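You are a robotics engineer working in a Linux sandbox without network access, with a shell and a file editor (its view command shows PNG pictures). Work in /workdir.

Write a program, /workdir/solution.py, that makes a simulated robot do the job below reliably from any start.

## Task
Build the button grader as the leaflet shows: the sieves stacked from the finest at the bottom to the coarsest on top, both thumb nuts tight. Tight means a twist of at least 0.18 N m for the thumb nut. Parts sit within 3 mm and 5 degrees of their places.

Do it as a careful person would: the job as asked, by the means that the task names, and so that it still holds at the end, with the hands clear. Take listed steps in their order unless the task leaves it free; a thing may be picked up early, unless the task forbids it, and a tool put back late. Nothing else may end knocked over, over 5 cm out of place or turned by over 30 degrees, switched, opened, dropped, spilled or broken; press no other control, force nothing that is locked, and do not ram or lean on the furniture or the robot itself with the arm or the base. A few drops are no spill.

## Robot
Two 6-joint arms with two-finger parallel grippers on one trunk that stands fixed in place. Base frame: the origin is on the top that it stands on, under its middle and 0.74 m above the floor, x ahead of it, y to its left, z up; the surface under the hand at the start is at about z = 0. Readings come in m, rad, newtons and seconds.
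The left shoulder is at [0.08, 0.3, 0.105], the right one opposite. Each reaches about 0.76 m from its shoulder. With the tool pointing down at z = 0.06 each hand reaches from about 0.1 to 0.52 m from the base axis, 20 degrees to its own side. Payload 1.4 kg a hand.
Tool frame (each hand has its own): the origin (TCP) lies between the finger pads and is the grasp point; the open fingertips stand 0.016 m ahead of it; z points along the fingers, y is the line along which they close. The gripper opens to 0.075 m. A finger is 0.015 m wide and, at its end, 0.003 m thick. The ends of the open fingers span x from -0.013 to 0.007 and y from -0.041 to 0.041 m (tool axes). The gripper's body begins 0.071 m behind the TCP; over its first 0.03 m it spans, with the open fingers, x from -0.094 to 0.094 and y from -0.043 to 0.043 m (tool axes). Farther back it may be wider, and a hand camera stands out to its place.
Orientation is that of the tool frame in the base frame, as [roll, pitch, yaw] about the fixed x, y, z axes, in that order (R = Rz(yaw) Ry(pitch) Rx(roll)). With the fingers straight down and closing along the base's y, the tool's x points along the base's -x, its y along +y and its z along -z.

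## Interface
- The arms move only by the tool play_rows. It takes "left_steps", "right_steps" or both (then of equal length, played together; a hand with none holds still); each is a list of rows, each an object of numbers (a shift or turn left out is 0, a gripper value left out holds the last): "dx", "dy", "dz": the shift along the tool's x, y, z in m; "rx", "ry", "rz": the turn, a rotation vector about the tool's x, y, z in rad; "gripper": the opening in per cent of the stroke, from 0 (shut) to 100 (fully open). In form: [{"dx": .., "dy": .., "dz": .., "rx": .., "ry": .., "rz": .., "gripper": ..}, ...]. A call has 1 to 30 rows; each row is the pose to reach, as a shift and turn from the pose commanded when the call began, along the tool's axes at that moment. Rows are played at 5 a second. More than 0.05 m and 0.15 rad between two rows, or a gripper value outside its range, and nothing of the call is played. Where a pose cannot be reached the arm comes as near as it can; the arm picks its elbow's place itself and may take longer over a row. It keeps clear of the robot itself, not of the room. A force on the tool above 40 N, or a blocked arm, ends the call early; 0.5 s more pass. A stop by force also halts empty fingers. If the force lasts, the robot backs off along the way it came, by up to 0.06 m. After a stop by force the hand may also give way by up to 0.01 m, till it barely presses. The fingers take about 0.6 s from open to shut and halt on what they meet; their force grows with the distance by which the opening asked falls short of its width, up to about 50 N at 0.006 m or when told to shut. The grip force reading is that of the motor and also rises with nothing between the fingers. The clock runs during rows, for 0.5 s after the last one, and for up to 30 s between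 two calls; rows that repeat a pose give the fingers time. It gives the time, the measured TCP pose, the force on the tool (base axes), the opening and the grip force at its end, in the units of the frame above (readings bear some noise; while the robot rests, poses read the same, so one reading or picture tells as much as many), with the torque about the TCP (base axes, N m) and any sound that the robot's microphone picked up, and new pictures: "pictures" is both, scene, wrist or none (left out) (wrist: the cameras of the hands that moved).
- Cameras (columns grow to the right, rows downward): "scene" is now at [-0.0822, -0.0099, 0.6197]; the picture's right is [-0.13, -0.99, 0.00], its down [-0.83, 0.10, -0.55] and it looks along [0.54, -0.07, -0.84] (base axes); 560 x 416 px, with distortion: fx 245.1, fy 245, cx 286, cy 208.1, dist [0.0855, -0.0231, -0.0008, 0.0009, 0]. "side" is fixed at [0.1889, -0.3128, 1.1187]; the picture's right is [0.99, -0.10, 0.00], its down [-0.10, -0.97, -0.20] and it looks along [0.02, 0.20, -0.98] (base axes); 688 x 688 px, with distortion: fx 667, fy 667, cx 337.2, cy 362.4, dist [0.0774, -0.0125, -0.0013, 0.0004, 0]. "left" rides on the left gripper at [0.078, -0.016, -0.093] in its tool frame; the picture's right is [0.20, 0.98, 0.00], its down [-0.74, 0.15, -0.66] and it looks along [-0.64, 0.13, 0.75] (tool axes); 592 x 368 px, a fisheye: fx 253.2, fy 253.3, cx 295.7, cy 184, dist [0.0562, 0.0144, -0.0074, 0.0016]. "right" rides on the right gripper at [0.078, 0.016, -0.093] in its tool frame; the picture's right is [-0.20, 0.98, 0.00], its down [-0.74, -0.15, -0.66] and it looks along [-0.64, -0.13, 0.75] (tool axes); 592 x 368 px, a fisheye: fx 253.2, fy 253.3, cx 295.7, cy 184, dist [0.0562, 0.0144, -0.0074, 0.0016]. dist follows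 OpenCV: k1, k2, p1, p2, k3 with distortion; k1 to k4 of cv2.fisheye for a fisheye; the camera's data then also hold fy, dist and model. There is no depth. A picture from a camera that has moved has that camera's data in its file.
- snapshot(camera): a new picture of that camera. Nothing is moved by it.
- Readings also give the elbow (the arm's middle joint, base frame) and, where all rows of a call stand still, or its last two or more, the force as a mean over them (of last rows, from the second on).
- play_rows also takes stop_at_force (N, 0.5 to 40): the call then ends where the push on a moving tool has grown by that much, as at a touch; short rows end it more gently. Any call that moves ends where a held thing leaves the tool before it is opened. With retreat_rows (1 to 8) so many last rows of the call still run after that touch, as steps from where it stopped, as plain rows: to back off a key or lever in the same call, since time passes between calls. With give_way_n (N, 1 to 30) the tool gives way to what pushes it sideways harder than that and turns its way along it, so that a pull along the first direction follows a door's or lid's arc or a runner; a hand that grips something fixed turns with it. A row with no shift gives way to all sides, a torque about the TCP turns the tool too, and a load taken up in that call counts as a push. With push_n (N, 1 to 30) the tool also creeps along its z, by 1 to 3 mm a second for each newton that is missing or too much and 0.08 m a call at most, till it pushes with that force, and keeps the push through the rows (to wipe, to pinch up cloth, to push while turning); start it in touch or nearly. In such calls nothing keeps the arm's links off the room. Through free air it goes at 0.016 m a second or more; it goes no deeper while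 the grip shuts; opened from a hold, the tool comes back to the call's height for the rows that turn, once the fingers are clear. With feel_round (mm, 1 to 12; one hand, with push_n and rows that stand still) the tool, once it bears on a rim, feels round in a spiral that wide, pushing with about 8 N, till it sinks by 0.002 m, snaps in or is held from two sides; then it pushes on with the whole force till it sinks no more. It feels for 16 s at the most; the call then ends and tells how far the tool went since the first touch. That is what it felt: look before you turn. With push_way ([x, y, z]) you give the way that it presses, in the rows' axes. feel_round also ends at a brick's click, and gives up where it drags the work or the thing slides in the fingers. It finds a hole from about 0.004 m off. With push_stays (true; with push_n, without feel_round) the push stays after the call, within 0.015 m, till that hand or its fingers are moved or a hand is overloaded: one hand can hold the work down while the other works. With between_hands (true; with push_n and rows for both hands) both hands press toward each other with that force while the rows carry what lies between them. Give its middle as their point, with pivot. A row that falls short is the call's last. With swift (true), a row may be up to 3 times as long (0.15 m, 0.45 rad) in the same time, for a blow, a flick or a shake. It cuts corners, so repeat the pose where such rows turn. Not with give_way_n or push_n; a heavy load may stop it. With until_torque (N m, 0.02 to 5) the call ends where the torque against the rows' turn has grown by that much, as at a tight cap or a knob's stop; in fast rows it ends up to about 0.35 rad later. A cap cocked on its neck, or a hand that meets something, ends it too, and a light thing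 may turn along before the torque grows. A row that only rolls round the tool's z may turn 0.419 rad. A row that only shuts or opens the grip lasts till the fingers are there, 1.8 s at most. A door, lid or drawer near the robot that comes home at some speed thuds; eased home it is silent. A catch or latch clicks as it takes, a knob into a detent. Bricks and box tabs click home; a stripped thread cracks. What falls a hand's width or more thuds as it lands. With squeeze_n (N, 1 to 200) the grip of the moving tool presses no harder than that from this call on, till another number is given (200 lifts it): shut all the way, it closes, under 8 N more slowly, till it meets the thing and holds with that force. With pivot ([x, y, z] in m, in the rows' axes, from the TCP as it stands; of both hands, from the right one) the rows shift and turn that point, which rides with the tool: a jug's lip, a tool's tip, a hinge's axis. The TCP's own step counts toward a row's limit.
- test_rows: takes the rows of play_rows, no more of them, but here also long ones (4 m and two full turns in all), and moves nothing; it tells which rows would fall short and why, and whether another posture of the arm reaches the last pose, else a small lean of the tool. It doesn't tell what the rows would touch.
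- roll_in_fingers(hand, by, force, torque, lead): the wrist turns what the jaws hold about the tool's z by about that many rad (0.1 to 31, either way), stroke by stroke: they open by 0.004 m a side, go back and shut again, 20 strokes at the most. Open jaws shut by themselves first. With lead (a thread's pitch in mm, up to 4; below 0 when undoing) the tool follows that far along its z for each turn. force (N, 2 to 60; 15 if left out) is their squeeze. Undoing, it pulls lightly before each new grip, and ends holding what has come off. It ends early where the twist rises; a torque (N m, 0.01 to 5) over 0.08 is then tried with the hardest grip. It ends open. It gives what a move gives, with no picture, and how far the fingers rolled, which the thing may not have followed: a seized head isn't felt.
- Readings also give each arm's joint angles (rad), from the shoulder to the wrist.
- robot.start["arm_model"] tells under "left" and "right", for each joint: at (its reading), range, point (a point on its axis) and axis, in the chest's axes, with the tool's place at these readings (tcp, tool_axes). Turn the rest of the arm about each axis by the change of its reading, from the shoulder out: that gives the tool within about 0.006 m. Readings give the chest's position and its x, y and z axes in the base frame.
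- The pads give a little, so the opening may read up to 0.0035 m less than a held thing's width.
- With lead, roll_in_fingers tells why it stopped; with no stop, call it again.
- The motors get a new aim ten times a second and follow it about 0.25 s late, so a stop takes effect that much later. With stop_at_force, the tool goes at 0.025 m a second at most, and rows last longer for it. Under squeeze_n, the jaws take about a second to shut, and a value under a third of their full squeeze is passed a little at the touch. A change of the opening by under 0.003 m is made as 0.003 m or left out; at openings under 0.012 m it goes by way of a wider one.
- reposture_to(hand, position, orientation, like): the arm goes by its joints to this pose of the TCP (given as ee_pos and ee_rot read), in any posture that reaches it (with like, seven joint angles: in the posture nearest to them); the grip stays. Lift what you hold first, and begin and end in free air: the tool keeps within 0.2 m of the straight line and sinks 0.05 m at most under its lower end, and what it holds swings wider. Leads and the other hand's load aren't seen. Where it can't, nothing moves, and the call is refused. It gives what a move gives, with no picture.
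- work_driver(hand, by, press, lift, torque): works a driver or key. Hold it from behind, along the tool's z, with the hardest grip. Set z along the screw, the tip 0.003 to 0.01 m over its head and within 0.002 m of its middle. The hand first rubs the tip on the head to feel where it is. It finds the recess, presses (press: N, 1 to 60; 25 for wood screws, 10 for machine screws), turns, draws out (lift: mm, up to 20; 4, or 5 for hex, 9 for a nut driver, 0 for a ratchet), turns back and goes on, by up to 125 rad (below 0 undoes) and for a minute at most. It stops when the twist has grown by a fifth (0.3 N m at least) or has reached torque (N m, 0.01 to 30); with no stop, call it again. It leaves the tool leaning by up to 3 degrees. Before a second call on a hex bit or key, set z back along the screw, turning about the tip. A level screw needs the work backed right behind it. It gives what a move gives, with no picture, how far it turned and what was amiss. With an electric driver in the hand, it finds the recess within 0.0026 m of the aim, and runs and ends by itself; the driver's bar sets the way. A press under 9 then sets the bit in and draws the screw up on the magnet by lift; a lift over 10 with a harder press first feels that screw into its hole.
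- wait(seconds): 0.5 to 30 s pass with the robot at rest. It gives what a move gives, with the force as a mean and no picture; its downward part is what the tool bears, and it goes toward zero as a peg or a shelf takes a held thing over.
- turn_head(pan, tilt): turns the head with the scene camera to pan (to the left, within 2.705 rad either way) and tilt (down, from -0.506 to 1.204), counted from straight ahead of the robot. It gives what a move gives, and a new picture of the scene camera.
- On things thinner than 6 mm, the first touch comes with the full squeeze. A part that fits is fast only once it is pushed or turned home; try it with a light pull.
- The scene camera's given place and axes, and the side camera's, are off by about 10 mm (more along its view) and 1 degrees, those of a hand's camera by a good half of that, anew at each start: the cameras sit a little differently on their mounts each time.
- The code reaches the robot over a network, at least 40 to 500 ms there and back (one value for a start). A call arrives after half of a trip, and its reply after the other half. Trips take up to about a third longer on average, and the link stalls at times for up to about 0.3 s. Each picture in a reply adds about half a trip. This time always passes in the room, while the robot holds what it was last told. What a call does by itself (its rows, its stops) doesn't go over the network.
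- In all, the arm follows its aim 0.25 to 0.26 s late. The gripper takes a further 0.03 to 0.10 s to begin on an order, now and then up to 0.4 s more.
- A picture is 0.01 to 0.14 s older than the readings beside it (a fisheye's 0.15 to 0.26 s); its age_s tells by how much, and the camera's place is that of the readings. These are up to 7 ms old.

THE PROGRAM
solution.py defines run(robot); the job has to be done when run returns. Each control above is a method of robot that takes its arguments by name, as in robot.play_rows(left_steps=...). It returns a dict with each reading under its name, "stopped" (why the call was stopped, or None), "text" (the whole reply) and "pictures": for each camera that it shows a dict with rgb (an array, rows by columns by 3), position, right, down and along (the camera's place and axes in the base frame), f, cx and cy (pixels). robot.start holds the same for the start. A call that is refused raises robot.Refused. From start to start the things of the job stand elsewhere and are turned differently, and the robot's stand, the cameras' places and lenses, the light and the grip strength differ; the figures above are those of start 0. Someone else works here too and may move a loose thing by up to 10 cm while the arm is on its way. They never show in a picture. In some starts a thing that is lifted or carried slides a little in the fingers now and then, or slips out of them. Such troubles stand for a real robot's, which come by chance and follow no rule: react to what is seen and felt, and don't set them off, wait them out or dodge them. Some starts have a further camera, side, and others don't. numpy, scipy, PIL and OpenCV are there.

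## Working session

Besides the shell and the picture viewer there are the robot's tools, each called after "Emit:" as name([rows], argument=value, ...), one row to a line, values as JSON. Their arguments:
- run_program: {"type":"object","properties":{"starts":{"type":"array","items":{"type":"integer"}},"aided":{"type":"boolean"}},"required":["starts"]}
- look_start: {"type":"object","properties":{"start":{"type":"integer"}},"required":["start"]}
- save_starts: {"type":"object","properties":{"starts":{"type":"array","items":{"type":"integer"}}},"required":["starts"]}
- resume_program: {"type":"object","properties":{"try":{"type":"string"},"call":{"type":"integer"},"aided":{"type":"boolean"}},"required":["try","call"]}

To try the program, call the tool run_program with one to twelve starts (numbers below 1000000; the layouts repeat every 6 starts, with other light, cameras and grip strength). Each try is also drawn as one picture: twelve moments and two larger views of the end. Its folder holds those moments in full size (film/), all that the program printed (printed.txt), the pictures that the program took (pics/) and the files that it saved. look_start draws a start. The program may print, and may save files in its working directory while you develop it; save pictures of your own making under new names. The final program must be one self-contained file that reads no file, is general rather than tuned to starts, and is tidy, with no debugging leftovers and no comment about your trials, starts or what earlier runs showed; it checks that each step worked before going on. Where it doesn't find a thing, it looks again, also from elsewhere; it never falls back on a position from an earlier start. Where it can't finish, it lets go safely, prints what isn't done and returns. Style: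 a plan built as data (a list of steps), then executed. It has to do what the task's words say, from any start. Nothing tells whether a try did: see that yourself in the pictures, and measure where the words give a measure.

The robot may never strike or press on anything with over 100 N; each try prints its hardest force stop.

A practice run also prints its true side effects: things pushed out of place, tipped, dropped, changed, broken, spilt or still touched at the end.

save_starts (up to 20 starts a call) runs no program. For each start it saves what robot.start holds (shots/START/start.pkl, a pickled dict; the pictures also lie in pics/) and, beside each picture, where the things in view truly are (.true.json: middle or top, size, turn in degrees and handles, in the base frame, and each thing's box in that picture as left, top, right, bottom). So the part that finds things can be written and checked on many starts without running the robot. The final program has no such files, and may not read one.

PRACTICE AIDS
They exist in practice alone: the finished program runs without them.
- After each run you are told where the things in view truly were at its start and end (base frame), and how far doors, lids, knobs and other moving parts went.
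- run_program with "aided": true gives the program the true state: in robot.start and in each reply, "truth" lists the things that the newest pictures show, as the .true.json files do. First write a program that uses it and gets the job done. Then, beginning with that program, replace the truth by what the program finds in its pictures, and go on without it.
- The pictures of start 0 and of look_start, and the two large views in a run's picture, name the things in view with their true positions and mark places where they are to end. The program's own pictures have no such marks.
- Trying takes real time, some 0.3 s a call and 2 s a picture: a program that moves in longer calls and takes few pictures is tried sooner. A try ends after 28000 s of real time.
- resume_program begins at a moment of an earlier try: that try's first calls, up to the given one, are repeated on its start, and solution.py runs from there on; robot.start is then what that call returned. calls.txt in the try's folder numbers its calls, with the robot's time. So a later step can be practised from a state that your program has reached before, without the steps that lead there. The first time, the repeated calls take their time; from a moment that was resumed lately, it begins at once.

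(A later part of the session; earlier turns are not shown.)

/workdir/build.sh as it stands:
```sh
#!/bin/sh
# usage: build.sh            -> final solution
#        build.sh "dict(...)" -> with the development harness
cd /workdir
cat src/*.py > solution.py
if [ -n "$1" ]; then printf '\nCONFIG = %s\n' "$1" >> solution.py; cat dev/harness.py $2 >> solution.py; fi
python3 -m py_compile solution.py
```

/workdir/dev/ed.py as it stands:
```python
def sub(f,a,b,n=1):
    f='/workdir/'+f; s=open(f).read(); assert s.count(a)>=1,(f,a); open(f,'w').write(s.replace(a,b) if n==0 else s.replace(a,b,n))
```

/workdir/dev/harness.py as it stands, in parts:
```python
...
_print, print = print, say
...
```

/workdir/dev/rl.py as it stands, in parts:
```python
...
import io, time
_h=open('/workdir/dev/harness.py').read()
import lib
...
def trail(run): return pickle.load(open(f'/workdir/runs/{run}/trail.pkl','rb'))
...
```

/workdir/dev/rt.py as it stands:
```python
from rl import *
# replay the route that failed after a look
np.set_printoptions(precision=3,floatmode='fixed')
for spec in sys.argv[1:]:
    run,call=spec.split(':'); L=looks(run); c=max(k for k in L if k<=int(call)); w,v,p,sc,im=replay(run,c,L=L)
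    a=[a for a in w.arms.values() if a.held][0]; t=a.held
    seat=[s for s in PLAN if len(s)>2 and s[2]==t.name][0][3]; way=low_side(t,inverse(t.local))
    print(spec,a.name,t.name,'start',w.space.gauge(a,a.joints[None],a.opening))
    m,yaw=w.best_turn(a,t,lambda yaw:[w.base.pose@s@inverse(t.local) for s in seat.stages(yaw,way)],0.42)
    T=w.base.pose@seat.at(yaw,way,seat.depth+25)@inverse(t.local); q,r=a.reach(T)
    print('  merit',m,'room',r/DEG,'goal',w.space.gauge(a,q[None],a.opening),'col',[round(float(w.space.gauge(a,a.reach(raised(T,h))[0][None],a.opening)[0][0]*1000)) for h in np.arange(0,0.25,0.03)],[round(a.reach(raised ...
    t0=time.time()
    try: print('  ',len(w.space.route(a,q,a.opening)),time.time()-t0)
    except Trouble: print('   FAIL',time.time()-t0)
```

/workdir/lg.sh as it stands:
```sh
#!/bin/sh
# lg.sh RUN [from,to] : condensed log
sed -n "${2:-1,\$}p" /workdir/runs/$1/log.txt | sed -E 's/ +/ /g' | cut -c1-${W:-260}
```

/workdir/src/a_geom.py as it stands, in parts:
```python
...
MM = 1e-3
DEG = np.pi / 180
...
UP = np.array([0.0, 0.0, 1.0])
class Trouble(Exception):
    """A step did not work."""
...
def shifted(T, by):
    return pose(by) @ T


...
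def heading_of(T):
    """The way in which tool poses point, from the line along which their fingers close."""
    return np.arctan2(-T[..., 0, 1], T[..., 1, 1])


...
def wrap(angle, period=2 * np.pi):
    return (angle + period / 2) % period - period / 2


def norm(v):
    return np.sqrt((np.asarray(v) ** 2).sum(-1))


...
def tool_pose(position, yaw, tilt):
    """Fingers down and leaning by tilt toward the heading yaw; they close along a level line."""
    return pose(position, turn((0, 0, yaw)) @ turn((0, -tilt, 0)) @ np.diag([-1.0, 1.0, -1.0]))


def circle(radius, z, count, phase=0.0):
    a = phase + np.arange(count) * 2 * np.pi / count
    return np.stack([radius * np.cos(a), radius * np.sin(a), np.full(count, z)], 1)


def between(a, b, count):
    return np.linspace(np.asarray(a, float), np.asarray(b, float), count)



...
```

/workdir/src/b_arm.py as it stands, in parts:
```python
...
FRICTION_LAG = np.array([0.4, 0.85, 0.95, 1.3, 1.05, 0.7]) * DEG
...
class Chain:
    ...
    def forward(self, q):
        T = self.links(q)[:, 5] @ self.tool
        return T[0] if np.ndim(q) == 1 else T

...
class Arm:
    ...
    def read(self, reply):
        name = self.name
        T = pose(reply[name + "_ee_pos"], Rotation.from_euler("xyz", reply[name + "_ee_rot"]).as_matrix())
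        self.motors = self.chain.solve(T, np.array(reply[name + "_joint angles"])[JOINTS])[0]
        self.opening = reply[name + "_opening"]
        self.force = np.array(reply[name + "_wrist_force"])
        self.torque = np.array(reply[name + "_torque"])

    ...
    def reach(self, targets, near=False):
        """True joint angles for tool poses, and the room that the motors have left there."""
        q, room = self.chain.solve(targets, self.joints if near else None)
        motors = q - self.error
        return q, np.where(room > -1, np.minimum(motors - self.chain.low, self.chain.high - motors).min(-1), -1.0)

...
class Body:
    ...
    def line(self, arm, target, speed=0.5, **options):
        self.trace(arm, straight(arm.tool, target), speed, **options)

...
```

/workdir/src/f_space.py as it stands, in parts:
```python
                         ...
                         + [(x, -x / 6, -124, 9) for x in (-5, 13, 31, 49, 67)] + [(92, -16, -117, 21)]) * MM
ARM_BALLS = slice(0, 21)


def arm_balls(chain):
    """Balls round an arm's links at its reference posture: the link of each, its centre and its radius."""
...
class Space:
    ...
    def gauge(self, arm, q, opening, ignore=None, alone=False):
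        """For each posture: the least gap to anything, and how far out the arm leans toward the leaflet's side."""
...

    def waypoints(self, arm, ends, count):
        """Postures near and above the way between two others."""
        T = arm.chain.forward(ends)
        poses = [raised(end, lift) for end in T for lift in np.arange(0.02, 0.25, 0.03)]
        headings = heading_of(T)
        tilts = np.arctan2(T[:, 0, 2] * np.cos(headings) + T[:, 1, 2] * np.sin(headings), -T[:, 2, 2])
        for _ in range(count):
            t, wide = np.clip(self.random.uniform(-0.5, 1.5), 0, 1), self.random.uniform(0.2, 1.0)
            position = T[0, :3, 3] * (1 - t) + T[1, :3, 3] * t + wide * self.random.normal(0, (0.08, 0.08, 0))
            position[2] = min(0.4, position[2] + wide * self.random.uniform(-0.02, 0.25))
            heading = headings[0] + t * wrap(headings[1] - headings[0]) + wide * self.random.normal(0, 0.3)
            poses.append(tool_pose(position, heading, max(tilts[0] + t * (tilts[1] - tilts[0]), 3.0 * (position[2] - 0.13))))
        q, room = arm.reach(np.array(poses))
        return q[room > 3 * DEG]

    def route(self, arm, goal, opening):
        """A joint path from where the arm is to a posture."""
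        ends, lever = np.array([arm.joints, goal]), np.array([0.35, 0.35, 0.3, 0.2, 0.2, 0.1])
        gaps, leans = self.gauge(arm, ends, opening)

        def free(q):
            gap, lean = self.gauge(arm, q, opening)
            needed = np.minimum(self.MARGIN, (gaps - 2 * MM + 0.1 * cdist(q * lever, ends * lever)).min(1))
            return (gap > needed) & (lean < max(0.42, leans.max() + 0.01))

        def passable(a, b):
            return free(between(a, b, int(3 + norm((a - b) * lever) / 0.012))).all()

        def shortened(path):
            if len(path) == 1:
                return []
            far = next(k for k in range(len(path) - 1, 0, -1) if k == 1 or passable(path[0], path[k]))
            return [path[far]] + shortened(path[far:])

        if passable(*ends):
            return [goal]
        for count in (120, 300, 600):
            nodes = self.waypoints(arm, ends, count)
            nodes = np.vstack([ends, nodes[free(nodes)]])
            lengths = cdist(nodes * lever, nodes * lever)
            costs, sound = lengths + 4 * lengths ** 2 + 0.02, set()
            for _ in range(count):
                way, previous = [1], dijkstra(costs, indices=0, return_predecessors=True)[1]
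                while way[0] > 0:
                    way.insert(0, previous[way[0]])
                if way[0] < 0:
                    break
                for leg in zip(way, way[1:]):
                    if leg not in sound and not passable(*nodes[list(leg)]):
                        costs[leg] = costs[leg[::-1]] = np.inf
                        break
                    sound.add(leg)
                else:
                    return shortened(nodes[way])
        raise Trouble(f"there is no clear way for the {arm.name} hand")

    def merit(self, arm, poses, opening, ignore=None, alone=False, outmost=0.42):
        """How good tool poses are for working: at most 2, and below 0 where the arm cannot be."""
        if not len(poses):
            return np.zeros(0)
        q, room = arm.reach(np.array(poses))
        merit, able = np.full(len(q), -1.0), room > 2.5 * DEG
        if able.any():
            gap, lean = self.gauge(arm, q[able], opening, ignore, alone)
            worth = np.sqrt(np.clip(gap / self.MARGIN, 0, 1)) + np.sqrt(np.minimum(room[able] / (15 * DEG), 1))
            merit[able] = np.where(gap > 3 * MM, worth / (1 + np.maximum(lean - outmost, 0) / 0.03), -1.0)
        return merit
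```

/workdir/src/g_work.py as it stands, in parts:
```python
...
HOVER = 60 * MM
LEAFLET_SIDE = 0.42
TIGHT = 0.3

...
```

```bash
cd /workdir; cat > /tmp/e.py <<'E'
import sys; sys.path.insert(0,'/workdir/dev')
from ed import sub
s=open('/workdir/src/f_space.py').read()
a=s.index('    def waypoints(self'); b=s.index('    def route(self')
s=s[:a]+'''    def waypoints(self, arm, ends, count):
        """Postures round two others, and near and above the way between them."""
        T, poses = arm.chain.forward(ends), []
        shifts = [lift * UP for lift in np.arange(0.02, 0.25, 0.03)] + [
            shift for far in (0.04, 0.08, 0.13) for lift in (0.0, 0.04) for shift in circle(far, lift, 8, self.random.uniform(0, 1))]
        poses += [shifted(end, shift) for end in T for shift in shifts]
        headings = heading_of(T)
        tilts = np.arctan2(T[:, 0, 2] * np.cos(headings) + T[:, 1, 2] * np.sin(headings), -T[:, 2, 2])
        for _ in range(count):
            t, wide = np.clip(self.random.uniform(-0.5, 1.5), 0, 1), self.random.uniform(0.2, 1.0)
            position = T[0, :3, 3] * (1 - t) + T[1, :3, 3] * t + wide * self.random.normal(0, (0.08, 0.08, 0))
            position[2] = min(0.42, position[2] + wide * self.random.uniform(-0.02, 0.3))
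            heading = headings[0] + t * wrap(headings[1] - headings[0]) + wide * self.random.normal(0, 0.3)
            poses.append(tool_pose(position, heading, max(tilts[0] + t * (tilts[1] - tilts[0]), 3.0 * (position[2] - 0.13))))
        q, room = arm.reach(np.array(poses))
        return q[room > 3 * DEG]

'''+s[b:]
a=s.index('    def route(self'); b=s.index('    def merit(self')
s=s[:a]+'''    def route(self, arm, goal, opening):
        """A joint path from where the arm is to a posture, with as wide a margin as can be had."""
        for count, margin in ((120, self.MARGIN), (300, 0.7 * self.MARGIN), (600, 0.5 * self.MARGIN)):
            path = self.search(arm, np.array([arm.joints, goal]), opening, count, margin)
            if path:
                return path
        raise Trouble(f"there is no clear way for the {arm.name} hand")

    def search(self, arm, ends, opening, count, margin):
        gaps, leans = self.gauge(arm, ends, opening)

        def free(q):
            gap, lean = self.gauge(arm, q, opening)
            needed = np.minimum(margin, (np.minimum(gaps - 2 * MM, 0.7 * margin) + 0.05 * cdist(q * LEVERS, ends * LEVERS)).min(1))
            return (gap > needed) & (lean < max(LEAFLET_SIDE, leans.max() + 0.01))

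        def passable(a, b):
            return free(between(a, b, int(3 + norm((a - b) * LEVERS) / 0.012))).all()

        def shortened(path):
            if len(path) == 1:
                return []
            far = next(k for k in range(len(path) - 1, 0, -1) if k == 1 or passable(path[0], path[k]))
            return [path[far]] + shortened(path[far:])

        if passable(*ends):
            return [ends[1]]
        nodes = self.waypoints(arm, ends, count)
        nodes = np.vstack([ends, nodes[free(nodes)]])
        lengths = cdist(nodes * LEVERS, nodes * LEVERS)
        costs, sound = lengths + 10 * lengths ** 2 + 0.01, set()
        for _ in range(count):
            way, previous = [1], dijkstra(costs, indices=0, return_predecessors=True)[1]
            while way[0] > 0:
                way.insert(0, previous[way[0]])
            if way[0] < 0:
                return None
            for leg in set(zip(way, way[1:])) - sound:
                if passable(*nodes[list(leg)]):
                    sound.add(leg)
                else:
                    costs[leg] = costs[leg[::-1]] = np.inf
            if sound.issuperset(zip(way, way[1:])):
                return shortened(nodes[way])
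        return None

'''+s[b:]
s=s.replace("ARM_BALLS = slice(0, 21)\n","ARM_BALLS = slice(0, 21)\nLEVERS = np.array([0.35, 0.35, 0.3, 0.2, 0.2, 0.1])\nLEAFLET_SIDE = 0.42\n").replace("outmost=0.42","outmost=LEAFLET_SIDE")
open('/workdir/src/f_space.py','w').write(s)
sub('src/g_work.py','LEAFLET_SIDE = 0.42\n','')
E
python3 /tmp/e.py; python3 dev/rt.py 019_start1:102 019_start1:214 019_start2:201 019_start4:244 019_start4:268 019_start4:87 019_start2:101 | grep -v merit
```

```text
019_start1:102 left yellow start (array([0.038]), array([0.379]))
   FAIL 11.685219287872314
019_start1:214 right green start (array([0.031]), array([0.237]))
   5 3.6243155002593994
019_start2:201 right green start (array([0.053]), array([0.212]))
   4 10.438038349151611
019_start4:244 right blue start (array([0.040]), array([0.513]))
   3 5.97471809387207
019_start4:268 right blue start (array([0.044]), array([0.510]))
   FAIL 8.389005422592163Traceback (most recent call last):
  File "/workdir/dev/rt.py", line 6, in <module>
    a=[a for a in w.arms.values() if a.held][0]; t=a.held
      ~~~~~~~~~~~~~~~~~~~~~~~~~~~~~~~~~~~~~~^^^
IndexError: list index out of range
```

```bash
cd /workdir; ./lg.sh 019_start1 | grep -v " look \|chose\|no clear" | sed -E 's/ [0-9]+s\]/]/' | tr '\n' ' ' | sed 's/\[[0-9]*\] STEP/\nSTEP/g' | cut -c1-1500
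```

```text
STEP 0 calibrate the left camera t=0 pics=0 cpu=1 real=0 [10] fingers 1.0 1.0 
STEP 1 calibrate the right camera t=15 pics=2 cpu=1 real=15 [20] fingers 1.0 1.0 
STEP 2 find the parts t=31 pics=4 cpu=1 real=29 
STEP 3 set the pan into the ring t=76 pics=11 cpu=8 real=76 [63] hover [-1.2 -0.7 0.1 -0.1 0.4 -0.7] [67] hover [ 1.5 1.1 0.0 0.3 -0.3 -0.3] [70] hover [-1.1 -1.1 -0.1 -0.1 0.2 -0.3] [73] hover [ 0.6 0.1 0.2 0.2 -0.4 -0.3] [74] down [-0.0 -0.7 -0.4 -0.2 0.0 -0.1] [78] drawn [ 2.1 -1.4 -1.3 -0.0 0.8 -1.4] [82] sits [0.4 0.2 0.2] 0.15 0.37 0.75 
STEP 4 stack the yellow sieve t=144 pics=21 cpu=13 real=160 [170] hover [-0.3 -0.6 0.2 -0.0 0.0 0.0] [171] down [-0.2 0.9 -4.1 0.6 0.1 0.0] [175] drawn [-1.0 0.8 -2.8 0.4 -1.5 -2.7] [179] sits [ 1.4 -0.8 0.7] 0.17 0.84 0.7 [189] sits [ 1.0 -0.4 0.5] 0.15 0.62 0.64 
STEP 5 stack the green sieve t=363 pics=41 cpu=61 real=440 [197] Trying to stack the green sieve: the green is no longer where it was. [242] hover [ 0.1 0.1 4.0 0.1 0.0 -0.0] [248] hover [ 0.4 0.9 1.9 -0.4 0.1 0.0] [249] down [ 0.0 0.3 2.6 0.5 -0.3 0.1] [253] drawn [-3.0 1.7 1.5 0.3 -0.3 0.3] [257] sits [ 0.7 -2.8 1.4] 3.7 4.56 0.68 [264] sits [ 0.3 -2.2 1.9] 3.4 4.88 0.6 [267] Trying to stack the green sieve: the green does not sit right. [288] hover [-0.8 -1.0 -1.2 -0.3 0.2 0.3] [289] down [ 0.4 -0.2 -0.4 -0.4 0.0 0.2] [293] drawn [-0.7 -0.9 -0.9 -0.8 -0.8 1.1] [297] sits [ 1.0 2.2 -0.3] 1.13 0.72 0.74 [307] sits [-0.7 0.1 -0.4] 0.8 0.32 0.69 
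STEP 6 stack the white sieve t=559 pics=64 cpu=85 real=696 [332] hover [-5.1 -1.1 3.0 -0.4 0.5 -0.3] [338] hover [ 0.1 -1.5 3.7 -0.5 -1.0 0.6] [344] hover [-0.8 -1.0 3.1 -0.2 -1.1 0.3] [350] hover [ 0.4 -0.2 2.3 0.0 -1.3 0.4] [356] hover [-2.4 -0.6 1.6 -0.2 -0.6 0.9] [362] hover [ 1.5 -0.3 2.0 -0.2 -1.6 1.5] [363] down [-4.9 0.4 -3.3 -0.0 1.0 -0.2] [367] drawn [-2.5 -0.1 -0.0 -0.4 -0.6 0.5] [371] sits [-0.5 0.7 -1.3] 1.46 -0.06 0.81 
STEP 7 stack the blue sieve t=659 pics=76 cpu=89 real=815 [397] hover [-0.5 -1.9 -1.3 -0.2 0.2 -0.2] [400] hover [ 0.0 0.2 -0.4 0.3 0.0 -0.3] [401] down [-0.7 -0.4 -0.1 -0.2 0.3 -0.2] [405] drawn [-1.2 1.2 -0.2 -0.5 -1.0 -0.3] [409] sits [-0.7 2.1 -0.2] 1.12 0.78 0.74 [421] sits [ 1.7 -0.2 -0.1] 0.94 0.7 0.71 
STEP 8 stack the orange sieve t=742 pics=85 cpu=93 real=940 [438] STOPPED stopped in row 5 (left hand): the held thing left the tool; the commanded pose is now the measured one [438] Trying to stack the orange sieve: the orange is no longer seen in the fingers. [460] STOPPED stopped in row 7 (left hand): the held thing left the tool; the commanded pose is now the measured one [460] Trying to stack the orange sieve: the left arm was stopped: stopped in row 7 (left hand): the held thing left the tool; the commanded pose is now the measured one. [486] hover [-0.9 0.9 10.0 -1.1 -0.4 0.1] [492] hover [ 0.8 -0.8 1.7 -0.3 0.1 0.0] [493] down [ 0.6 1.4 -2.3 0.2 0.0 0.1] [497] drawn [ 1.3 -0.8 -2.3 -0.7 0.5 -1.1] [501] sits [ 0.7 -2.1 0.4] 0.61 0.92 0.81 [511] sits [ 0.8 -2.4 0.7] 0.35 1.02 0.79 
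STEP 9 stack the red sieve t=884 pics=103 cpu=106 real=1161 [535] hover [ 0.2 0.6 1.5 -0.1 0.1 0.0] [536] down [ 0.2 0.8 0.8 -0.0 0.0 -0.0] [540] drawn [ 0.3 1.3 0.3 -0.6 1.0 0.6] [544] sits [ 3.5 -3.5 -0.5] 0.35 -0.23 0.71 [556] sits [0.7 1.3 0.9] 3.1 3.61 0.72 [559] Trying to stack the red sieve: the red does not sit right. [585] hover [-1.2 0.3 0.2 0.3 0.2 -0.3] [586] down [ 0.6 -0.4 0.2 -0.2 0.1 -0.3] [589] drawn [ 0.7 -0.5 -0.0 0.6 0.9 -1.4] [593] sits [-1.1 -3.1 -0.0] 0.43 0.35 0.79 [603] sits [0.0 0.4 0.0] 0.33 0.29 0.75 
STEP 10 put the lid on t=1035 pics=119 cpu=116 real=1516 [639] Trying to put the lid on: the lid is no longer seen in the fingers. [669] hover [ 1.2 0.6 0.3 0.6 0.3 -0.8] [673] hover [-1.4 0.8 0.8 0.6 0.5 0.9] [678] hover [ 1.1 -0.3 0.7 0.2 -0.2 0.5] [679] down [ 1.2 -0.5 -2.4 -0.5 0.2 -0.1] [683] drawn [-0.6 0.5 -3.0 -0.6 0.1 -1.2] [687] sits [ 0.9 -0.1 0.2] 0.52 0.68 0.8 [690] END t=1166 pics=138 cpu=122 real=1714 
```

```bash
cd /workdir; cat > dev/x2.py <<'E'


def experiment(w):
    b, arm, rng, out = w.body, w.arms['left'], np.random.default_rng(1), []
    b.line(arm, tool_pose([0.36, 0.28, 0.27], 0.0, 35 * DEG), 1.0)
    b.line(arm, tool_pose([0.33, 0.22, 0.29], -0.8, 38 * DEG), 1.0)
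    q0 = arm.motors.copy()

    def play(tag, aims):
        before, lag = arm.motors, arm.lag
        b.play(arm, np.array(aims))
        out.append((tag, np.array(aims), before, lag, arm.motors))

    for sign in (1, -1):
        way = sign * np.array([1, 1, 1, 1, 1, 1.0])
        for n, D in ((1, 0.6), (2, 0.6), (2, 1.5), (4, 1.5)):
            for rep in range(6):
                q = q0 + rng.uniform(-0.4, 0.4, 6) * DEG
                back, end = q - way * (1.3 * FRICTION_LAG + D * DEG), q + way * FRICTION_LAG
                play(('A', sign, n, D), [back, back, *between(back, end, n + 1)[1:]])
    for rows in (1, 2):
        for rep in range(2):
            for a in (1.0, 1.25, 1.5, 1.75, 2.0, 2.5):
                for sign in (1, -1):
                    m = arm.motors
                    play(('B', sign, rows, a), [m] + [m + sign * a * FRICTION_LAG] * rows + [m])
    pickle.dump(out, open('x2.pkl', 'wb'))
E
./build.sh "dict()" dev/x2.py
```

```text
(no output)
```

Emit:
run_program(starts=[0,3])

```text
start 0: the program ran to its end; ended at 178 s after 98 calls; force stops 0; side effects: none; picture: runs/020_start0/film.png
truly, at the start (base frame, m): grader base middle [0.27, -0.057, 0.118], turned -90.0 degrees; catch pan middle [0.182, -0.241, 0.013], turned -84.0 degrees; sieve middle [0.368, 0.26, 0.015], turned -117.0 degrees; sieve middle [0.212, -0.414, 0.015], turned -89.0 degrees; sieve middle [0.233, 0.13, 0.015], turned -99.0 degrees; sieve middle [0.381, -0.248, 0.015], turned -93.0 degrees; sieve middle [0.214, 0.289, 0.015], turned -74.0 degrees; sieve middle [0.368, 0.13, 0.015], turned -72.0 degrees; grader lid middle [0.383, -0.391, 0.014], turned -82.0 degrees; clamp bar middle [0.41, -0.058, 0.007], turned -95.0 degrees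; rubber washer middle [0.391, 0.391, 0.005], turned -82.0 degrees; rubber washer middle [0.48, -0.417, 0.005], turned -75.0 degrees; thumb nut middle [0.273, 0.393, 0.009], turned -114.0 degrees; thumb nut middle [0.231, -0.505, 0.009], turned -110.0 degrees; leaflet middle [0.569, 0.242, 0.133], turned -88.0 degrees
truly, at the end (base frame, m): grader base middle [0.27, -0.057, 0.118], turned -90.0 degrees; catch pan middle [0.182, -0.241, 0.013], turned -84.0 degrees; sieve middle [0.368, 0.26, 0.015], turned -117.0 degrees; sieve middle [0.212, -0.414, 0.015], turned -89.0 degrees; sieve middle [0.233, 0.13, 0.015], turned -99.0 degrees; sieve middle [0.381, -0.248, 0.015], turned -93.0 degrees; sieve middle [0.214, 0.289, 0.015], turned -74.0 degrees; sieve middle [0.368, 0.13, 0.015], turned -72.0 degrees; grader lid middle [0.383, -0.391, 0.014], turned -82.0 degrees; clamp bar middle [0.41, -0.058, 0.007], turned -95.0 degrees; rubber washer middle [0.391, 0.391, 0.005], turned -82.0 degrees; rubber washer middle [0.48, -0.417, 0.005], turned -75.0 degrees; thumb nut middle [0.273, 0.393, 0.009], turned -114.0 degrees; thumb nut middle [0.231, -0.505, 0.009], turned -110.0 degrees; leaflet middle [0.569, 0.242, 0.133], turned -88.0 degrees

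start 3: the program ran to its end; ended at 158 s after 98 calls; force stops 0; side effects: none; picture: runs/020_start3/film.png
truly, at the start (base frame, m): grader base middle [0.235, -0.069, 0.118], turned -93.0 degrees; catch pan middle [0.207, -0.255, 0.013], turned -96.0 degrees; sieve middle [0.368, 0.26, 0.015], turned -117.0 degrees; sieve middle [0.21, -0.388, 0.015], turned -101.0 degrees; sieve middle [0.233, 0.13, 0.015], turned -99.0 degrees; sieve middle [0.505, -0.119, 0.015], turned -107.0 degrees; sieve middle [0.219, 0.296, 0.015], turned -76.0 degrees; sieve middle [0.373, 0.131, 0.015], turned -76.0 degrees; grader lid middle [0.37, -0.364, 0.014], turned -63.0 degrees; clamp bar middle [0.383, -0.15, 0.007], turned -91.0 degrees; rubber washer middle [0.383, 0.36, 0.005], turned -91.0 degrees; rubber washer middle [0.523, -0.388, 0.005], turned -124.0 degrees; thumb nut middle [0.326, 0.399, 0.009], turned -83.0 degrees; thumb nut middle [0.2, -0.483, 0.009], turned -76.0 degrees; leaflet middle [0.556, 0.263, 0.133], turned -90.0 degrees
truly, at the end (base frame, m): grader base middle [0.235, -0.069, 0.118], turned -93.0 degrees; catch pan middle [0.207, -0.255, 0.013], turned -96.0 degrees; sieve middle [0.368, 0.26, 0.015], turned -117.0 degrees; sieve middle [0.21, -0.388, 0.015], turned -101.0 degrees; sieve middle [0.233, 0.13, 0.015], turned -99.0 degrees; sieve middle [0.505, -0.119, 0.015], turned -107.0 degrees; sieve middle [0.219, 0.296, 0.015], turned -76.0 degrees; sieve middle [0.373, 0.131, 0.015], turned -76.0 degrees; grader lid middle [0.37, -0.364, 0.014], turned -63.0 degrees; clamp bar middle [0.383, -0.15, 0.007], turned -91.0 degrees; rubber washer middle [0.383, 0.36, 0.005], turned -91.0 degrees; rubber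 washer middle [0.523, -0.388, 0.005], turned -124.0 degrees; thumb nut middle [0.326, 0.399, 0.009], turned -83.0 degrees; thumb nut middle [0.2, -0.483, 0.009], turned -76.0 degrees; leaflet middle [0.556, 0.263, 0.133], turned -90.0 degrees
```

```bash
cd /workdir; cat > /tmp/c.py <<'E'
import pickle,numpy as np
np.set_printoptions(precision=2,suppress=True,floatmode='fixed',linewidth=200); D=np.pi/180
for s in (0,3):
    o=pickle.load(open(f'/workdir/runs/020_start{s}/x2.pkl','rb')); g={}
    for tag,aims,b,lag,m in o: g.setdefault(tag,[]).append((aims[-1]-m)/D if tag[0]=='A' else (m-b)/D)
    for k,v in g.items():
        if k[0]=='A': print(k,np.mean(v,0),np.std(v,0))
    for k in sorted(g):
        if k[0]=='B': print(k,*g[k])
E
python3 /tmp/c.py
```

```text
('A', 1, 1, 0.6) [0.22 1.04 1.12 1.50 1.25 0.82] [0.14 0.28 0.52 0.27 0.06 0.09]
('A', 1, 2, 0.6) [0.44 0.93 1.40 1.22 1.45 0.99] [0.22 0.33 0.45 0.17 0.08 0.19]
('A', 1, 2, 1.5) [0.09 0.85 1.17 1.49 1.33 0.65] [0.28 0.23 0.32 0.22 0.14 0.30]
('A', 1, 4, 1.5) [0.56 1.08 0.92 1.49 1.44 1.08] [0.29 0.20 0.31 0.29 0.19 0.20]
('A', -1, 1, 0.6) [-0.20 -0.82 -0.77 -1.58 -1.01 -0.49] [0.20 0.16 0.27 0.18 0.15 0.10]
('A', -1, 2, 0.6) [-0.26 -0.89 -0.59 -1.53 -1.10 -0.70] [0.12 0.18 0.19 0.11 0.06 0.23]
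('A', -1, 2, 1.5) [-0.25 -0.63 -0.46 -1.73 -1.23 -0.71] [0.38 0.42 0.55 0.23 0.13 0.33]
('A', -1, 4, 1.5) [-0.30 -0.65 -0.57 -1.62 -1.13 -0.79] [0.08 0.15 0.38 0.27 0.10 0.17]
('B', -1, 1, 1.0) [-0.06 -0.03  0.00 -0.06  0.02  0.03] [-0.13 -0.03 -0.00 -0.06 -0.10 -0.15]
('B', -1, 1, 1.25) [ 0.12 -0.14 -0.02 -0.07  0.14  0.09] [-0.05 -0.04 -0.48 -0.02  0.03 -0.13]
('B', -1, 1, 1.5) [-0.17 -0.04 -0.03 -0.01 -0.12 -0.19] [-0.09 -0.21 -0.09 -0.12 -0.27 -0.19]
('B', -1, 1, 1.75) [-0.04 -0.05 -0.30 -0.16 -0.23 -0.10] [ 0.26 -0.48 -0.09 -0.30 -0.01  0.04]
('B', -1, 1, 2.0) [ 0.23 -0.41 -0.58 -0.11 -0.21 -0.05] [ 0.24 -0.15 -0.63 -0.23 -0.05 -0.01]
('B', -1, 1, 2.5) [-0.23 -0.79 -0.39 -0.92 -0.90 -0.45] [-0.26 -1.09 -0.72 -0.74 -0.95 -0.46]
('B', -1, 2, 1.0) [-0.03 -0.11 -0.25 -0.10  0.01 -0.12] [-0.15  0.06 -0.30  0.18 -0.06 -0.28]
('B', -1, 2, 1.25) [-0.14 -0.04 -0.60 -0.04 -0.35 -0.19] [-0.00 -0.11 -1.36 -0.10 -0.06  0.04]
('B', -1, 2, 1.5) [-0.13 -0.09 -1.27 -0.06 -0.48 -0.26] [-0.05 -0.18 -0.66 -0.42 -0.53 -0.13]
('B', -1, 2, 1.75) [-0.22 -0.36 -1.04 -0.50 -0.71 -0.59] [-0.12 -0.73 -0.50 -0.68 -0.62 -0.27]
('B', -1, 2, 2.0) [-0.26 -0.37 -1.03 -0.58 -0.57 -0.36] [-0.13 -1.16 -0.29 -1.18 -0.75 -0.47]
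('B', -1, 2, 2.5) [-0.24 -1.28 -0.39 -1.15 -1.32 -0.41] [ 0.12 -0.95 -1.36 -1.26 -1.07 -0.35]
('B', 1, 1, 1.0) [ 0.07  0.07 -0.04 -0.05 -0.19 -0.11] [-0.09  0.07 -0.12  0.08 -0.05 -0.08]
('B', 1, 1, 1.25) [ 0.12  0.03  0.07  0.06 -0.13 -0.15] [ 0.08  0.04 -0.22  0.01  0.02  0.04]
('B', 1, 1, 1.5) [-0.25 -0.01  0.14  0.10 -0.15 -0.10] [-0.03  0.03 -0.06  0.08  0.03  0.05]
('B', 1, 1, 1.75) [ 0.07  0.10 -0.10  0.33  0.16  0.06] [0.03 0.00 0.13 0.05 0.17 0.12]
('B', 1, 1, 2.0) [-0.01 -0.01  0.16  0.39  0.06 -0.04] [0.32 0.21 0.20 0.24 0.16 0.19]
('B', 1, 1, 2.5) [0.45 0.66 0.54 1.12 0.56 0.63] [0.37 0.59 0.84 0.86 0.68 0.70]
('B', 1, 2, 1.0) [-0.07 -0.05  0.04 -0.01  0.03  0.04] [-0.03 -0.02 -0.27 -0.04 -0.19 -0.03]
('B', 1, 2, 1.25) [ 0.08  0.35 -0.17  0.31  0.04  0.02] [ 0.27  0.47 -0.14  0.61  0.21  0.16]
('B', 1, 2, 1.5) [0.09 0.12 0.39 0.00 0.04 0.18] [ 0.23  0.39 -0.07  0.18  0.09  0.29]
('B', 1, 2, 1.75) [0.10 0.26 0.20 0.91 0.32 0.22] [0.16 0.70 0.10 0.60 0.36 0.28]
('B', 1, 2, 2.0) [-0.08  0.54  0.90  0.50  0.27  0.15] [0.48 0.23 1.04 0.57 0.77 0.63]
('B', 1, 2, 2.5) [0.22 0.43 1.04 1.39 0.85 0.68] [0.06 0.56 1.17 0.96 0.86 0.39]
('A', 1, 1, 0.6) [0.19 0.68 1.12 1.63 1.22 0.99] [0.29 0.39 0.53 0.24 0.16 0.20]
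('A', 1, 2, 0.6) [0.04 0.81 1.03 1.74 1.12 0.83] [0.33 0.32 0.40 0.25 0.20 0.21]
('A', 1, 2, 1.5) [0.28 0.72 0.72 1.81 1.38 1.42] [0.23 0.29 0.41 0.22 0.17 0.20]
('A', 1, 4, 1.5) [0.17 0.78 1.08 1.65 1.24 1.16] [0.13 0.16 0.44 0.28 0.07 0.07]
('A', -1, 1, 0.6) [-0.89 -0.69 -1.05 -1.22 -1.41 -0.83] [0.14 0.11 0.35 0.13 0.04 0.18]
('A', -1, 2, 0.6) [-0.77 -1.00 -0.79 -1.31 -1.49 -0.89] [0.25 0.13 0.24 0.12 0.16 0.18]
('A', -1, 2, 1.5) [-0.98 -0.35 -1.03 -1.27 -1.75 -1.24] [0.26 0.22 0.18 0.26 0.19 0.23]
('A', -1, 4, 1.5) [-0.82 -0.54 -0.99 -1.27 -1.45 -0.98] [0.17 0.26 0.40 0.25 0.11 0.18]
('B', -1, 1, 1.0) [ 0.18  0.05 -0.10  0.07 -0.03 -0.05] [ 0.20  0.03 -0.08  0.04  0.01  0.02]
('B', -1, 1, 1.25) [ 0.01  0.07 -0.11  0.06 -0.03 -0.05] [ 0.10 -0.07 -0.84 -0.03  0.09  0.05]
('B', -1, 1, 1.5) [ 0.07 -0.05  0.03 -0.07  0.04 -0.00] [ 0.09 -0.13  0.13 -0.25 -0.07  0.04]
('B', -1, 1, 1.75) [-0.01 -0.03 -0.35  0.00 -0.09 -0.09] [-0.01 -0.70  0.51 -0.34  0.02 -0.02]
('B', -1, 1, 2.0) [ 0.08  0.06 -1.09 -0.06  0.01 -0.05] [-0.00 -0.12 -0.49 -0.16 -0.19 -0.27]
('B', -1, 1, 2.5) [-0.13 -0.74 -0.43 -1.17 -0.85 -0.53] [-0.17 -0.55 -1.35 -0.70 -0.80 -0.69]
('B', -1, 2, 1.0) [-0.08 -0.06  0.06 -0.11 -0.06 -0.01] [ 0.20 -0.05 -0.05 -0.09  0.05  0.11]
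('B', -1, 2, 1.25) [-0.05 -0.01 -0.32 -0.08 -0.18 -0.17] [ 0.45 -0.21 -0.03 -0.48  0.02  0.08]
('B', -1, 2, 1.5) [-0.08 -0.22 -1.37  0.12 -0.23 -0.34] [-0.01 -0.43 -0.18 -0.76  0.03  0.00]
('B', -1, 2, 1.75) [-0.28 -0.21 -1.49 -0.25 -0.60 -0.66] [ 0.23 -0.43 -0.63 -0.71  0.03  0.01]
('B', -1, 2, 2.0) [-0.19 -0.23 -2.13 -0.38 -0.59 -0.39] [ 0.07 -0.32 -1.47 -0.97 -0.30 -0.14]
('B', -1, 2, 2.5) [ 0.11 -0.81 -1.26 -1.63 -0.93 -0.51] [ 0.19 -0.88 -0.85 -1.54 -0.76 -0.50]
('B', 1, 1, 1.0) [-0.05  0.03 -0.05  0.03 -0.24 -0.13] [ 0.19 -0.03  0.01 -0.03  0.08 -0.01]
('B', 1, 1, 1.25) [ 0.17  0.00  0.18 -0.04 -0.10 -0.10] [ 0.14  0.07 -0.05  0.08 -0.15 -0.11]
('B', 1, 1, 1.5) [ 0.37 -0.01  0.05 -0.03  0.11  0.11] [-0.11  0.07 -0.05  0.15 -0.03 -0.06]
('B', 1, 1, 1.75) [ 0.44 -0.03  0.55  0.03 -0.06 -0.09] [ 0.12  0.12  0.59  0.13 -0.04 -0.11]
('B', 1, 1, 2.0) [0.11 0.31 0.01 0.17 0.14 0.03] [0.44 0.04 0.63 0.05 0.25 0.10]
('B', 1, 1, 2.5) [0.35 1.01 0.72 0.96 0.65 0.13] [ 0.19  1.06  0.25  0.79  0.50 -0.00]
('B', 1, 2, 1.0) [ 0.05 -0.05  0.15 -0.08 -0.04 -0.06] [ 0.36  0.14  0.15  0.10 -0.02 -0.17]
('B', 1, 2, 1.25) [0.29 0.11 0.29 0.02 0.15 0.12] [ 0.42 -0.01  0.88  0.00  0.01 -0.01]
('B', 1, 2, 1.5) [ 0.25 -0.06 -0.18  0.30  0.15  0.16] [0.48 0.10 0.85 0.10 0.42 0.09]
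('B', 1, 2, 1.75) [0.18 0.06 0.18 0.75 0.34 0.05] [0.51 0.45 0.95 0.17 0.45 0.08]
('B', 1, 2, 2.0) [0.10 0.70 0.68 0.83 0.48 0.07] [ 0.11  0.61  0.93  0.54  0.48 -0.02]
('B', 1, 2, 2.5) [0.77 0.69 0.99 0.91 1.12 0.57] [0.50 0.97 0.69 0.93 1.09 0.42]
```

```bash
cd /workdir; cat > /tmp/c.py <<'E'
import pickle,numpy as np
np.set_printoptions(precision=2,suppress=True,floatmode='fixed',linewidth=200); D=np.pi/180
tr=pickle.load(open('/workdir/runs/020_start0/trail.pkl','rb')); o=pickle.load(open(f'/workdir/runs/020_start0/x2.pkl','rb'))
for k in list(range(48,54))+list(range(60,63)):
    a,b=tr[k+1][3],tr[k+2][3]
    print(o[k][0],(o[k][4]-o[k][2])/D,(np.array(b['left_joint angles'])-a['left_joint angles'])[[0,1,3,4,5,6]]/D,(np.array(b['left_ee_pos'])-a['left_ee_pos'])*1000,(np.array(b['left_ee_rot'])-a['left_ee_rot'])/D)
print(b['left_joint angles'],b['left_ee_pos'],b['left_ee_rot'])
for k in range(10,20): print(tr[k][3]['right_joint angles'],tr[k][3]['right_ee_pos'],tr[k][3]['right_ee_rot'])
E
python3 /tmp/c.py
```

```text
('B', 1, 1, 1.0) [ 0.07  0.07 -0.04 -0.05 -0.19 -0.11] [ 0.11  0.00  0.00 -0.11 -0.17  0.00] [ 0.30 -0.90  0.10] [ 0.06  0.11 -0.23]
('B', -1, 1, 1.0) [-0.06 -0.03  0.00 -0.06  0.02  0.03] [ 0.00  0.00  0.00  0.00  0.00 -0.11] [0.20 0.30 0.20] [-0.06  0.06  0.06]
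('B', 1, 1, 1.25) [ 0.12  0.03  0.07  0.06 -0.13 -0.15] [0.17 0.00 0.11 0.00 0.00 0.00] [-0.40 -0.80 -0.50] [ 0.11 -0.06 -0.23]
('B', -1, 1, 1.25) [ 0.12 -0.14 -0.02 -0.07  0.14  0.09] [ 0.00 -0.11  0.00  0.00  0.00  0.00] [-0.30 -0.20  0.80] [-0.23  0.11 -0.11]
('B', 1, 1, 1.5) [-0.25 -0.01  0.14  0.10 -0.15 -0.10] [-0.17  0.00  0.11  0.00  0.00  0.00] [-0.30  0.90 -0.80] [ 0.23 -0.11  0.23]
('B', -1, 1, 1.5) [-0.17 -0.04 -0.03 -0.01 -0.12 -0.19] [-0.23 -0.06  0.00  0.00 -0.23 -0.17] [0.20 0.60 0.40] [-0.11  0.11 -0.11]
('B', 1, 1, 1.0) [-0.09  0.07 -0.12  0.08 -0.05 -0.08] [-0.11  0.00  0.00  0.00  0.00  0.00] [0.20 0.30 0.20] [0.00 0.00 0.00]
('B', -1, 1, 1.0) [-0.13 -0.03 -0.00 -0.06 -0.10 -0.15] [-0.06  0.00 -0.11  0.00  0.00 -0.11] [0.30 0.40 0.30] [-0.11  0.11 -0.11]
('B', 1, 1, 1.25) [ 0.08  0.04 -0.22  0.01  0.02  0.04] [ 0.06  0.00 -0.17  0.00  0.00  0.00] [ 0.20 -0.40  0.90] [-0.11  0.11 -0.11]
[0.155, -0.162, 0.0, 1.306, 1.403, 1.182, -0.543] [0.3269, 0.2156, 0.3046] [3.117, 0.697, 2.314]
[0.009, 0.447, 0.0, 1.29, 1.417, 1.552, 0.019] [0.3989, -0.2928, 0.1221] [3.124, -0.012, 3.131]
[0.009, 0.447, 0.0, 1.29, 1.417, 1.552, 0.019] [0.3989, -0.2928, 0.1221] [3.124, -0.012, 3.131]
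[0.009, 0.447, 0.0, 1.29, 1.417, 1.552, 0.019] [0.3989, -0.2928, 0.1221] [3.124, -0.012, 3.131]
[0.009, 0.447, 0.0, 1.29, 1.417, 1.552, 0.019] [0.3989, -0.2928, 0.1221] [3.124, -0.012, 3.131]
[0.009, 0.447, 0.0, 1.29, 1.417, 1.552, 0.019] [0.3989, -0.2929, 0.1221] [3.124, -0.012, 3.131]
[0.009, 0.447, 0.0, 1.29, 1.417, 1.552, 0.019] [0.3989, -0.2929, 0.1221] [3.124, -0.012, 3.131]
[0.009, 0.447, 0.0, 1.29, 1.417, 1.552, 0.019] [0.3989, -0.2929, 0.1221] [3.124, -0.012, 3.131]
[0.009, 0.447, 0.0, 1.29, 1.417, 1.552, 0.019] [0.3989, -0.2929, 0.1221] [3.124, -0.012, 3.131]
[0.009, 0.447, 0.0, 1.29, 1.417, 1.552, 0.019] [0.3989, -0.2929, 0.1221] [3.124, -0.012, 3.131]
[0.009, 0.447, 0.0, 1.29, 1.417, 1.552, 0.019] [0.3989, -0.2929, 0.1221] [3.124, -0.012, 3.131]
```

```bash
cd /workdir; cat > /tmp/c.py <<'E'
import pickle,numpy as np
np.set_printoptions(precision=2,suppress=True,floatmode='fixed',linewidth=220); D=np.pi/180
g={}
for s in (0,3):
    tr=pickle.load(open(f'/workdir/runs/020_start{s}/trail.pkl','rb')); o=pickle.load(open(f'/workdir/runs/020_start{s}/x2.pkl','rb'))
    J=np.array([t[3]['left_joint angles'] for t in tr])[:,[0,1,3,4,5,6]]
    print('ik-joint',np.mean([o[k][4]-J[k+2] for k in range(96)],0)/D,np.std([o[k][4]-J[k+2] for k in range(96)],0)/D)
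    for k in range(48,96):
        t=o[k][0]; g.setdefault((t[2],t[3]),[]).append(t[1]*(J[k+2]-J[k+1])/D)
for k in sorted(g): print(k,np.mean(g[k],0),np.std(g[k],0),np.array(g[k])[:,3],np.array(g[k])[:,4])
E
python3 /tmp/c.py
```

```text
ik-joint [ 0.02 -0.01  0.02 -0.00  0.01  0.01] [0.05 0.06 0.07 0.07 0.07 0.07]
ik-joint [ 0.04 -0.00 -0.02 -0.01  0.03  0.04] [0.05 0.06 0.08 0.07 0.06 0.06]
(1, 1.0) [-0.03 -0.01  0.01  0.00 -0.06 -0.01] [0.12 0.07 0.07 0.06 0.12 0.09] [-0.11 -0.00  0.00 -0.00  0.11 -0.00  0.00 -0.00] [-0.17 -0.00  0.00 -0.00 -0.34 -0.00  0.00 -0.00]
(1, 1.25) [0.07 0.01 0.17 0.01 0.00 0.01] [0.11 0.04 0.32 0.04 0.00 0.04] [ 0.00 -0.00  0.00 -0.00  0.00  0.11  0.00 -0.00] [ 0.00 -0.00  0.00 -0.00  0.00 -0.00  0.00 -0.00]
(1, 1.5) [0.01 0.04 0.03 0.09 0.07 0.02] [0.15 0.05 0.10 0.06 0.08 0.06] [ 0.00 -0.00  0.11  0.11  0.11  0.11  0.11  0.17] [ 0.00  0.23  0.00  0.11  0.11  0.11  0.00 -0.00]
(1, 1.75) [0.02 0.14 0.23 0.16 0.09 0.04] [0.23 0.24 0.33 0.12 0.08 0.09] [0.29 0.06 0.11 0.40 0.11 0.11 0.00 0.23] [ 0.11  0.23  0.00 -0.00  0.11  0.17  0.00  0.11]
(1, 2.0) [0.04 0.19 0.40 0.21 0.16 0.10] [0.20 0.19 0.37 0.12 0.11 0.09] [ 0.34 -0.00  0.40  0.29  0.23  0.11  0.11  0.23] [ 0.23  0.40  0.11  0.11  0.17 -0.00  0.17  0.06]
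(1, 2.5) [0.28 0.81 0.69 0.87 0.72 0.50] [0.14 0.24 0.32 0.12 0.15 0.25] [0.92 0.80 0.86 0.86 0.92 1.15 0.80 0.69] [0.69 0.97 0.57 0.69 0.69 0.86 0.46 0.80]
(2, 1.0) [ 0.06  0.06  0.07  0.04 -0.00  0.04] [0.16 0.06 0.19 0.07 0.06 0.12] [ 0.06  0.06  0.00  0.11 -0.11  0.06  0.00  0.11] [-0.11 -0.00  0.00  0.11 -0.06 -0.00  0.06 -0.00]
(2, 1.25) [0.06 0.16 0.46 0.21 0.04 0.01] [0.22 0.20 0.51 0.26 0.06 0.07] [ 0.29  0.11  0.80 -0.00  0.00 -0.00  0.11  0.40] [ 0.00  0.17  0.00 -0.00  0.06  0.06  0.00 -0.00]
(2, 1.5) [0.16 0.25 0.53 0.27 0.21 0.19] [0.16 0.13 0.49 0.22 0.22 0.11] [0.11 0.23 0.11 0.52 0.40 0.11 0.00 0.69] [ 0.00  0.40  0.11  0.52  0.00  0.11  0.52 -0.00]
(2, 1.75) [0.21 0.49 0.62 0.62 0.42 0.24] [0.19 0.24 0.48 0.31 0.20 0.24] [1.15 0.74 0.57 0.57 0.80 0.23 0.11 0.80] [0.17 0.69 0.34 0.63 0.29 0.57 0.52 0.11]
(2, 2.0) [0.11 0.59 1.04 0.75 0.52 0.27] [0.16 0.32 0.52 0.24 0.15 0.20] [0.74 0.74 0.52 1.15 0.92 0.40 0.57 0.97] [0.29 0.57 0.69 0.69 0.40 0.52 0.63 0.34]
(2, 2.5) [0.14 0.91 0.90 1.25 0.99 0.51] [0.33 0.26 0.33 0.25 0.18 0.10] [1.43 1.09 1.03 1.20 0.92 1.60 1.09 1.60] [0.80 1.32 0.92 1.03 1.09 0.97 1.09 0.69]
```

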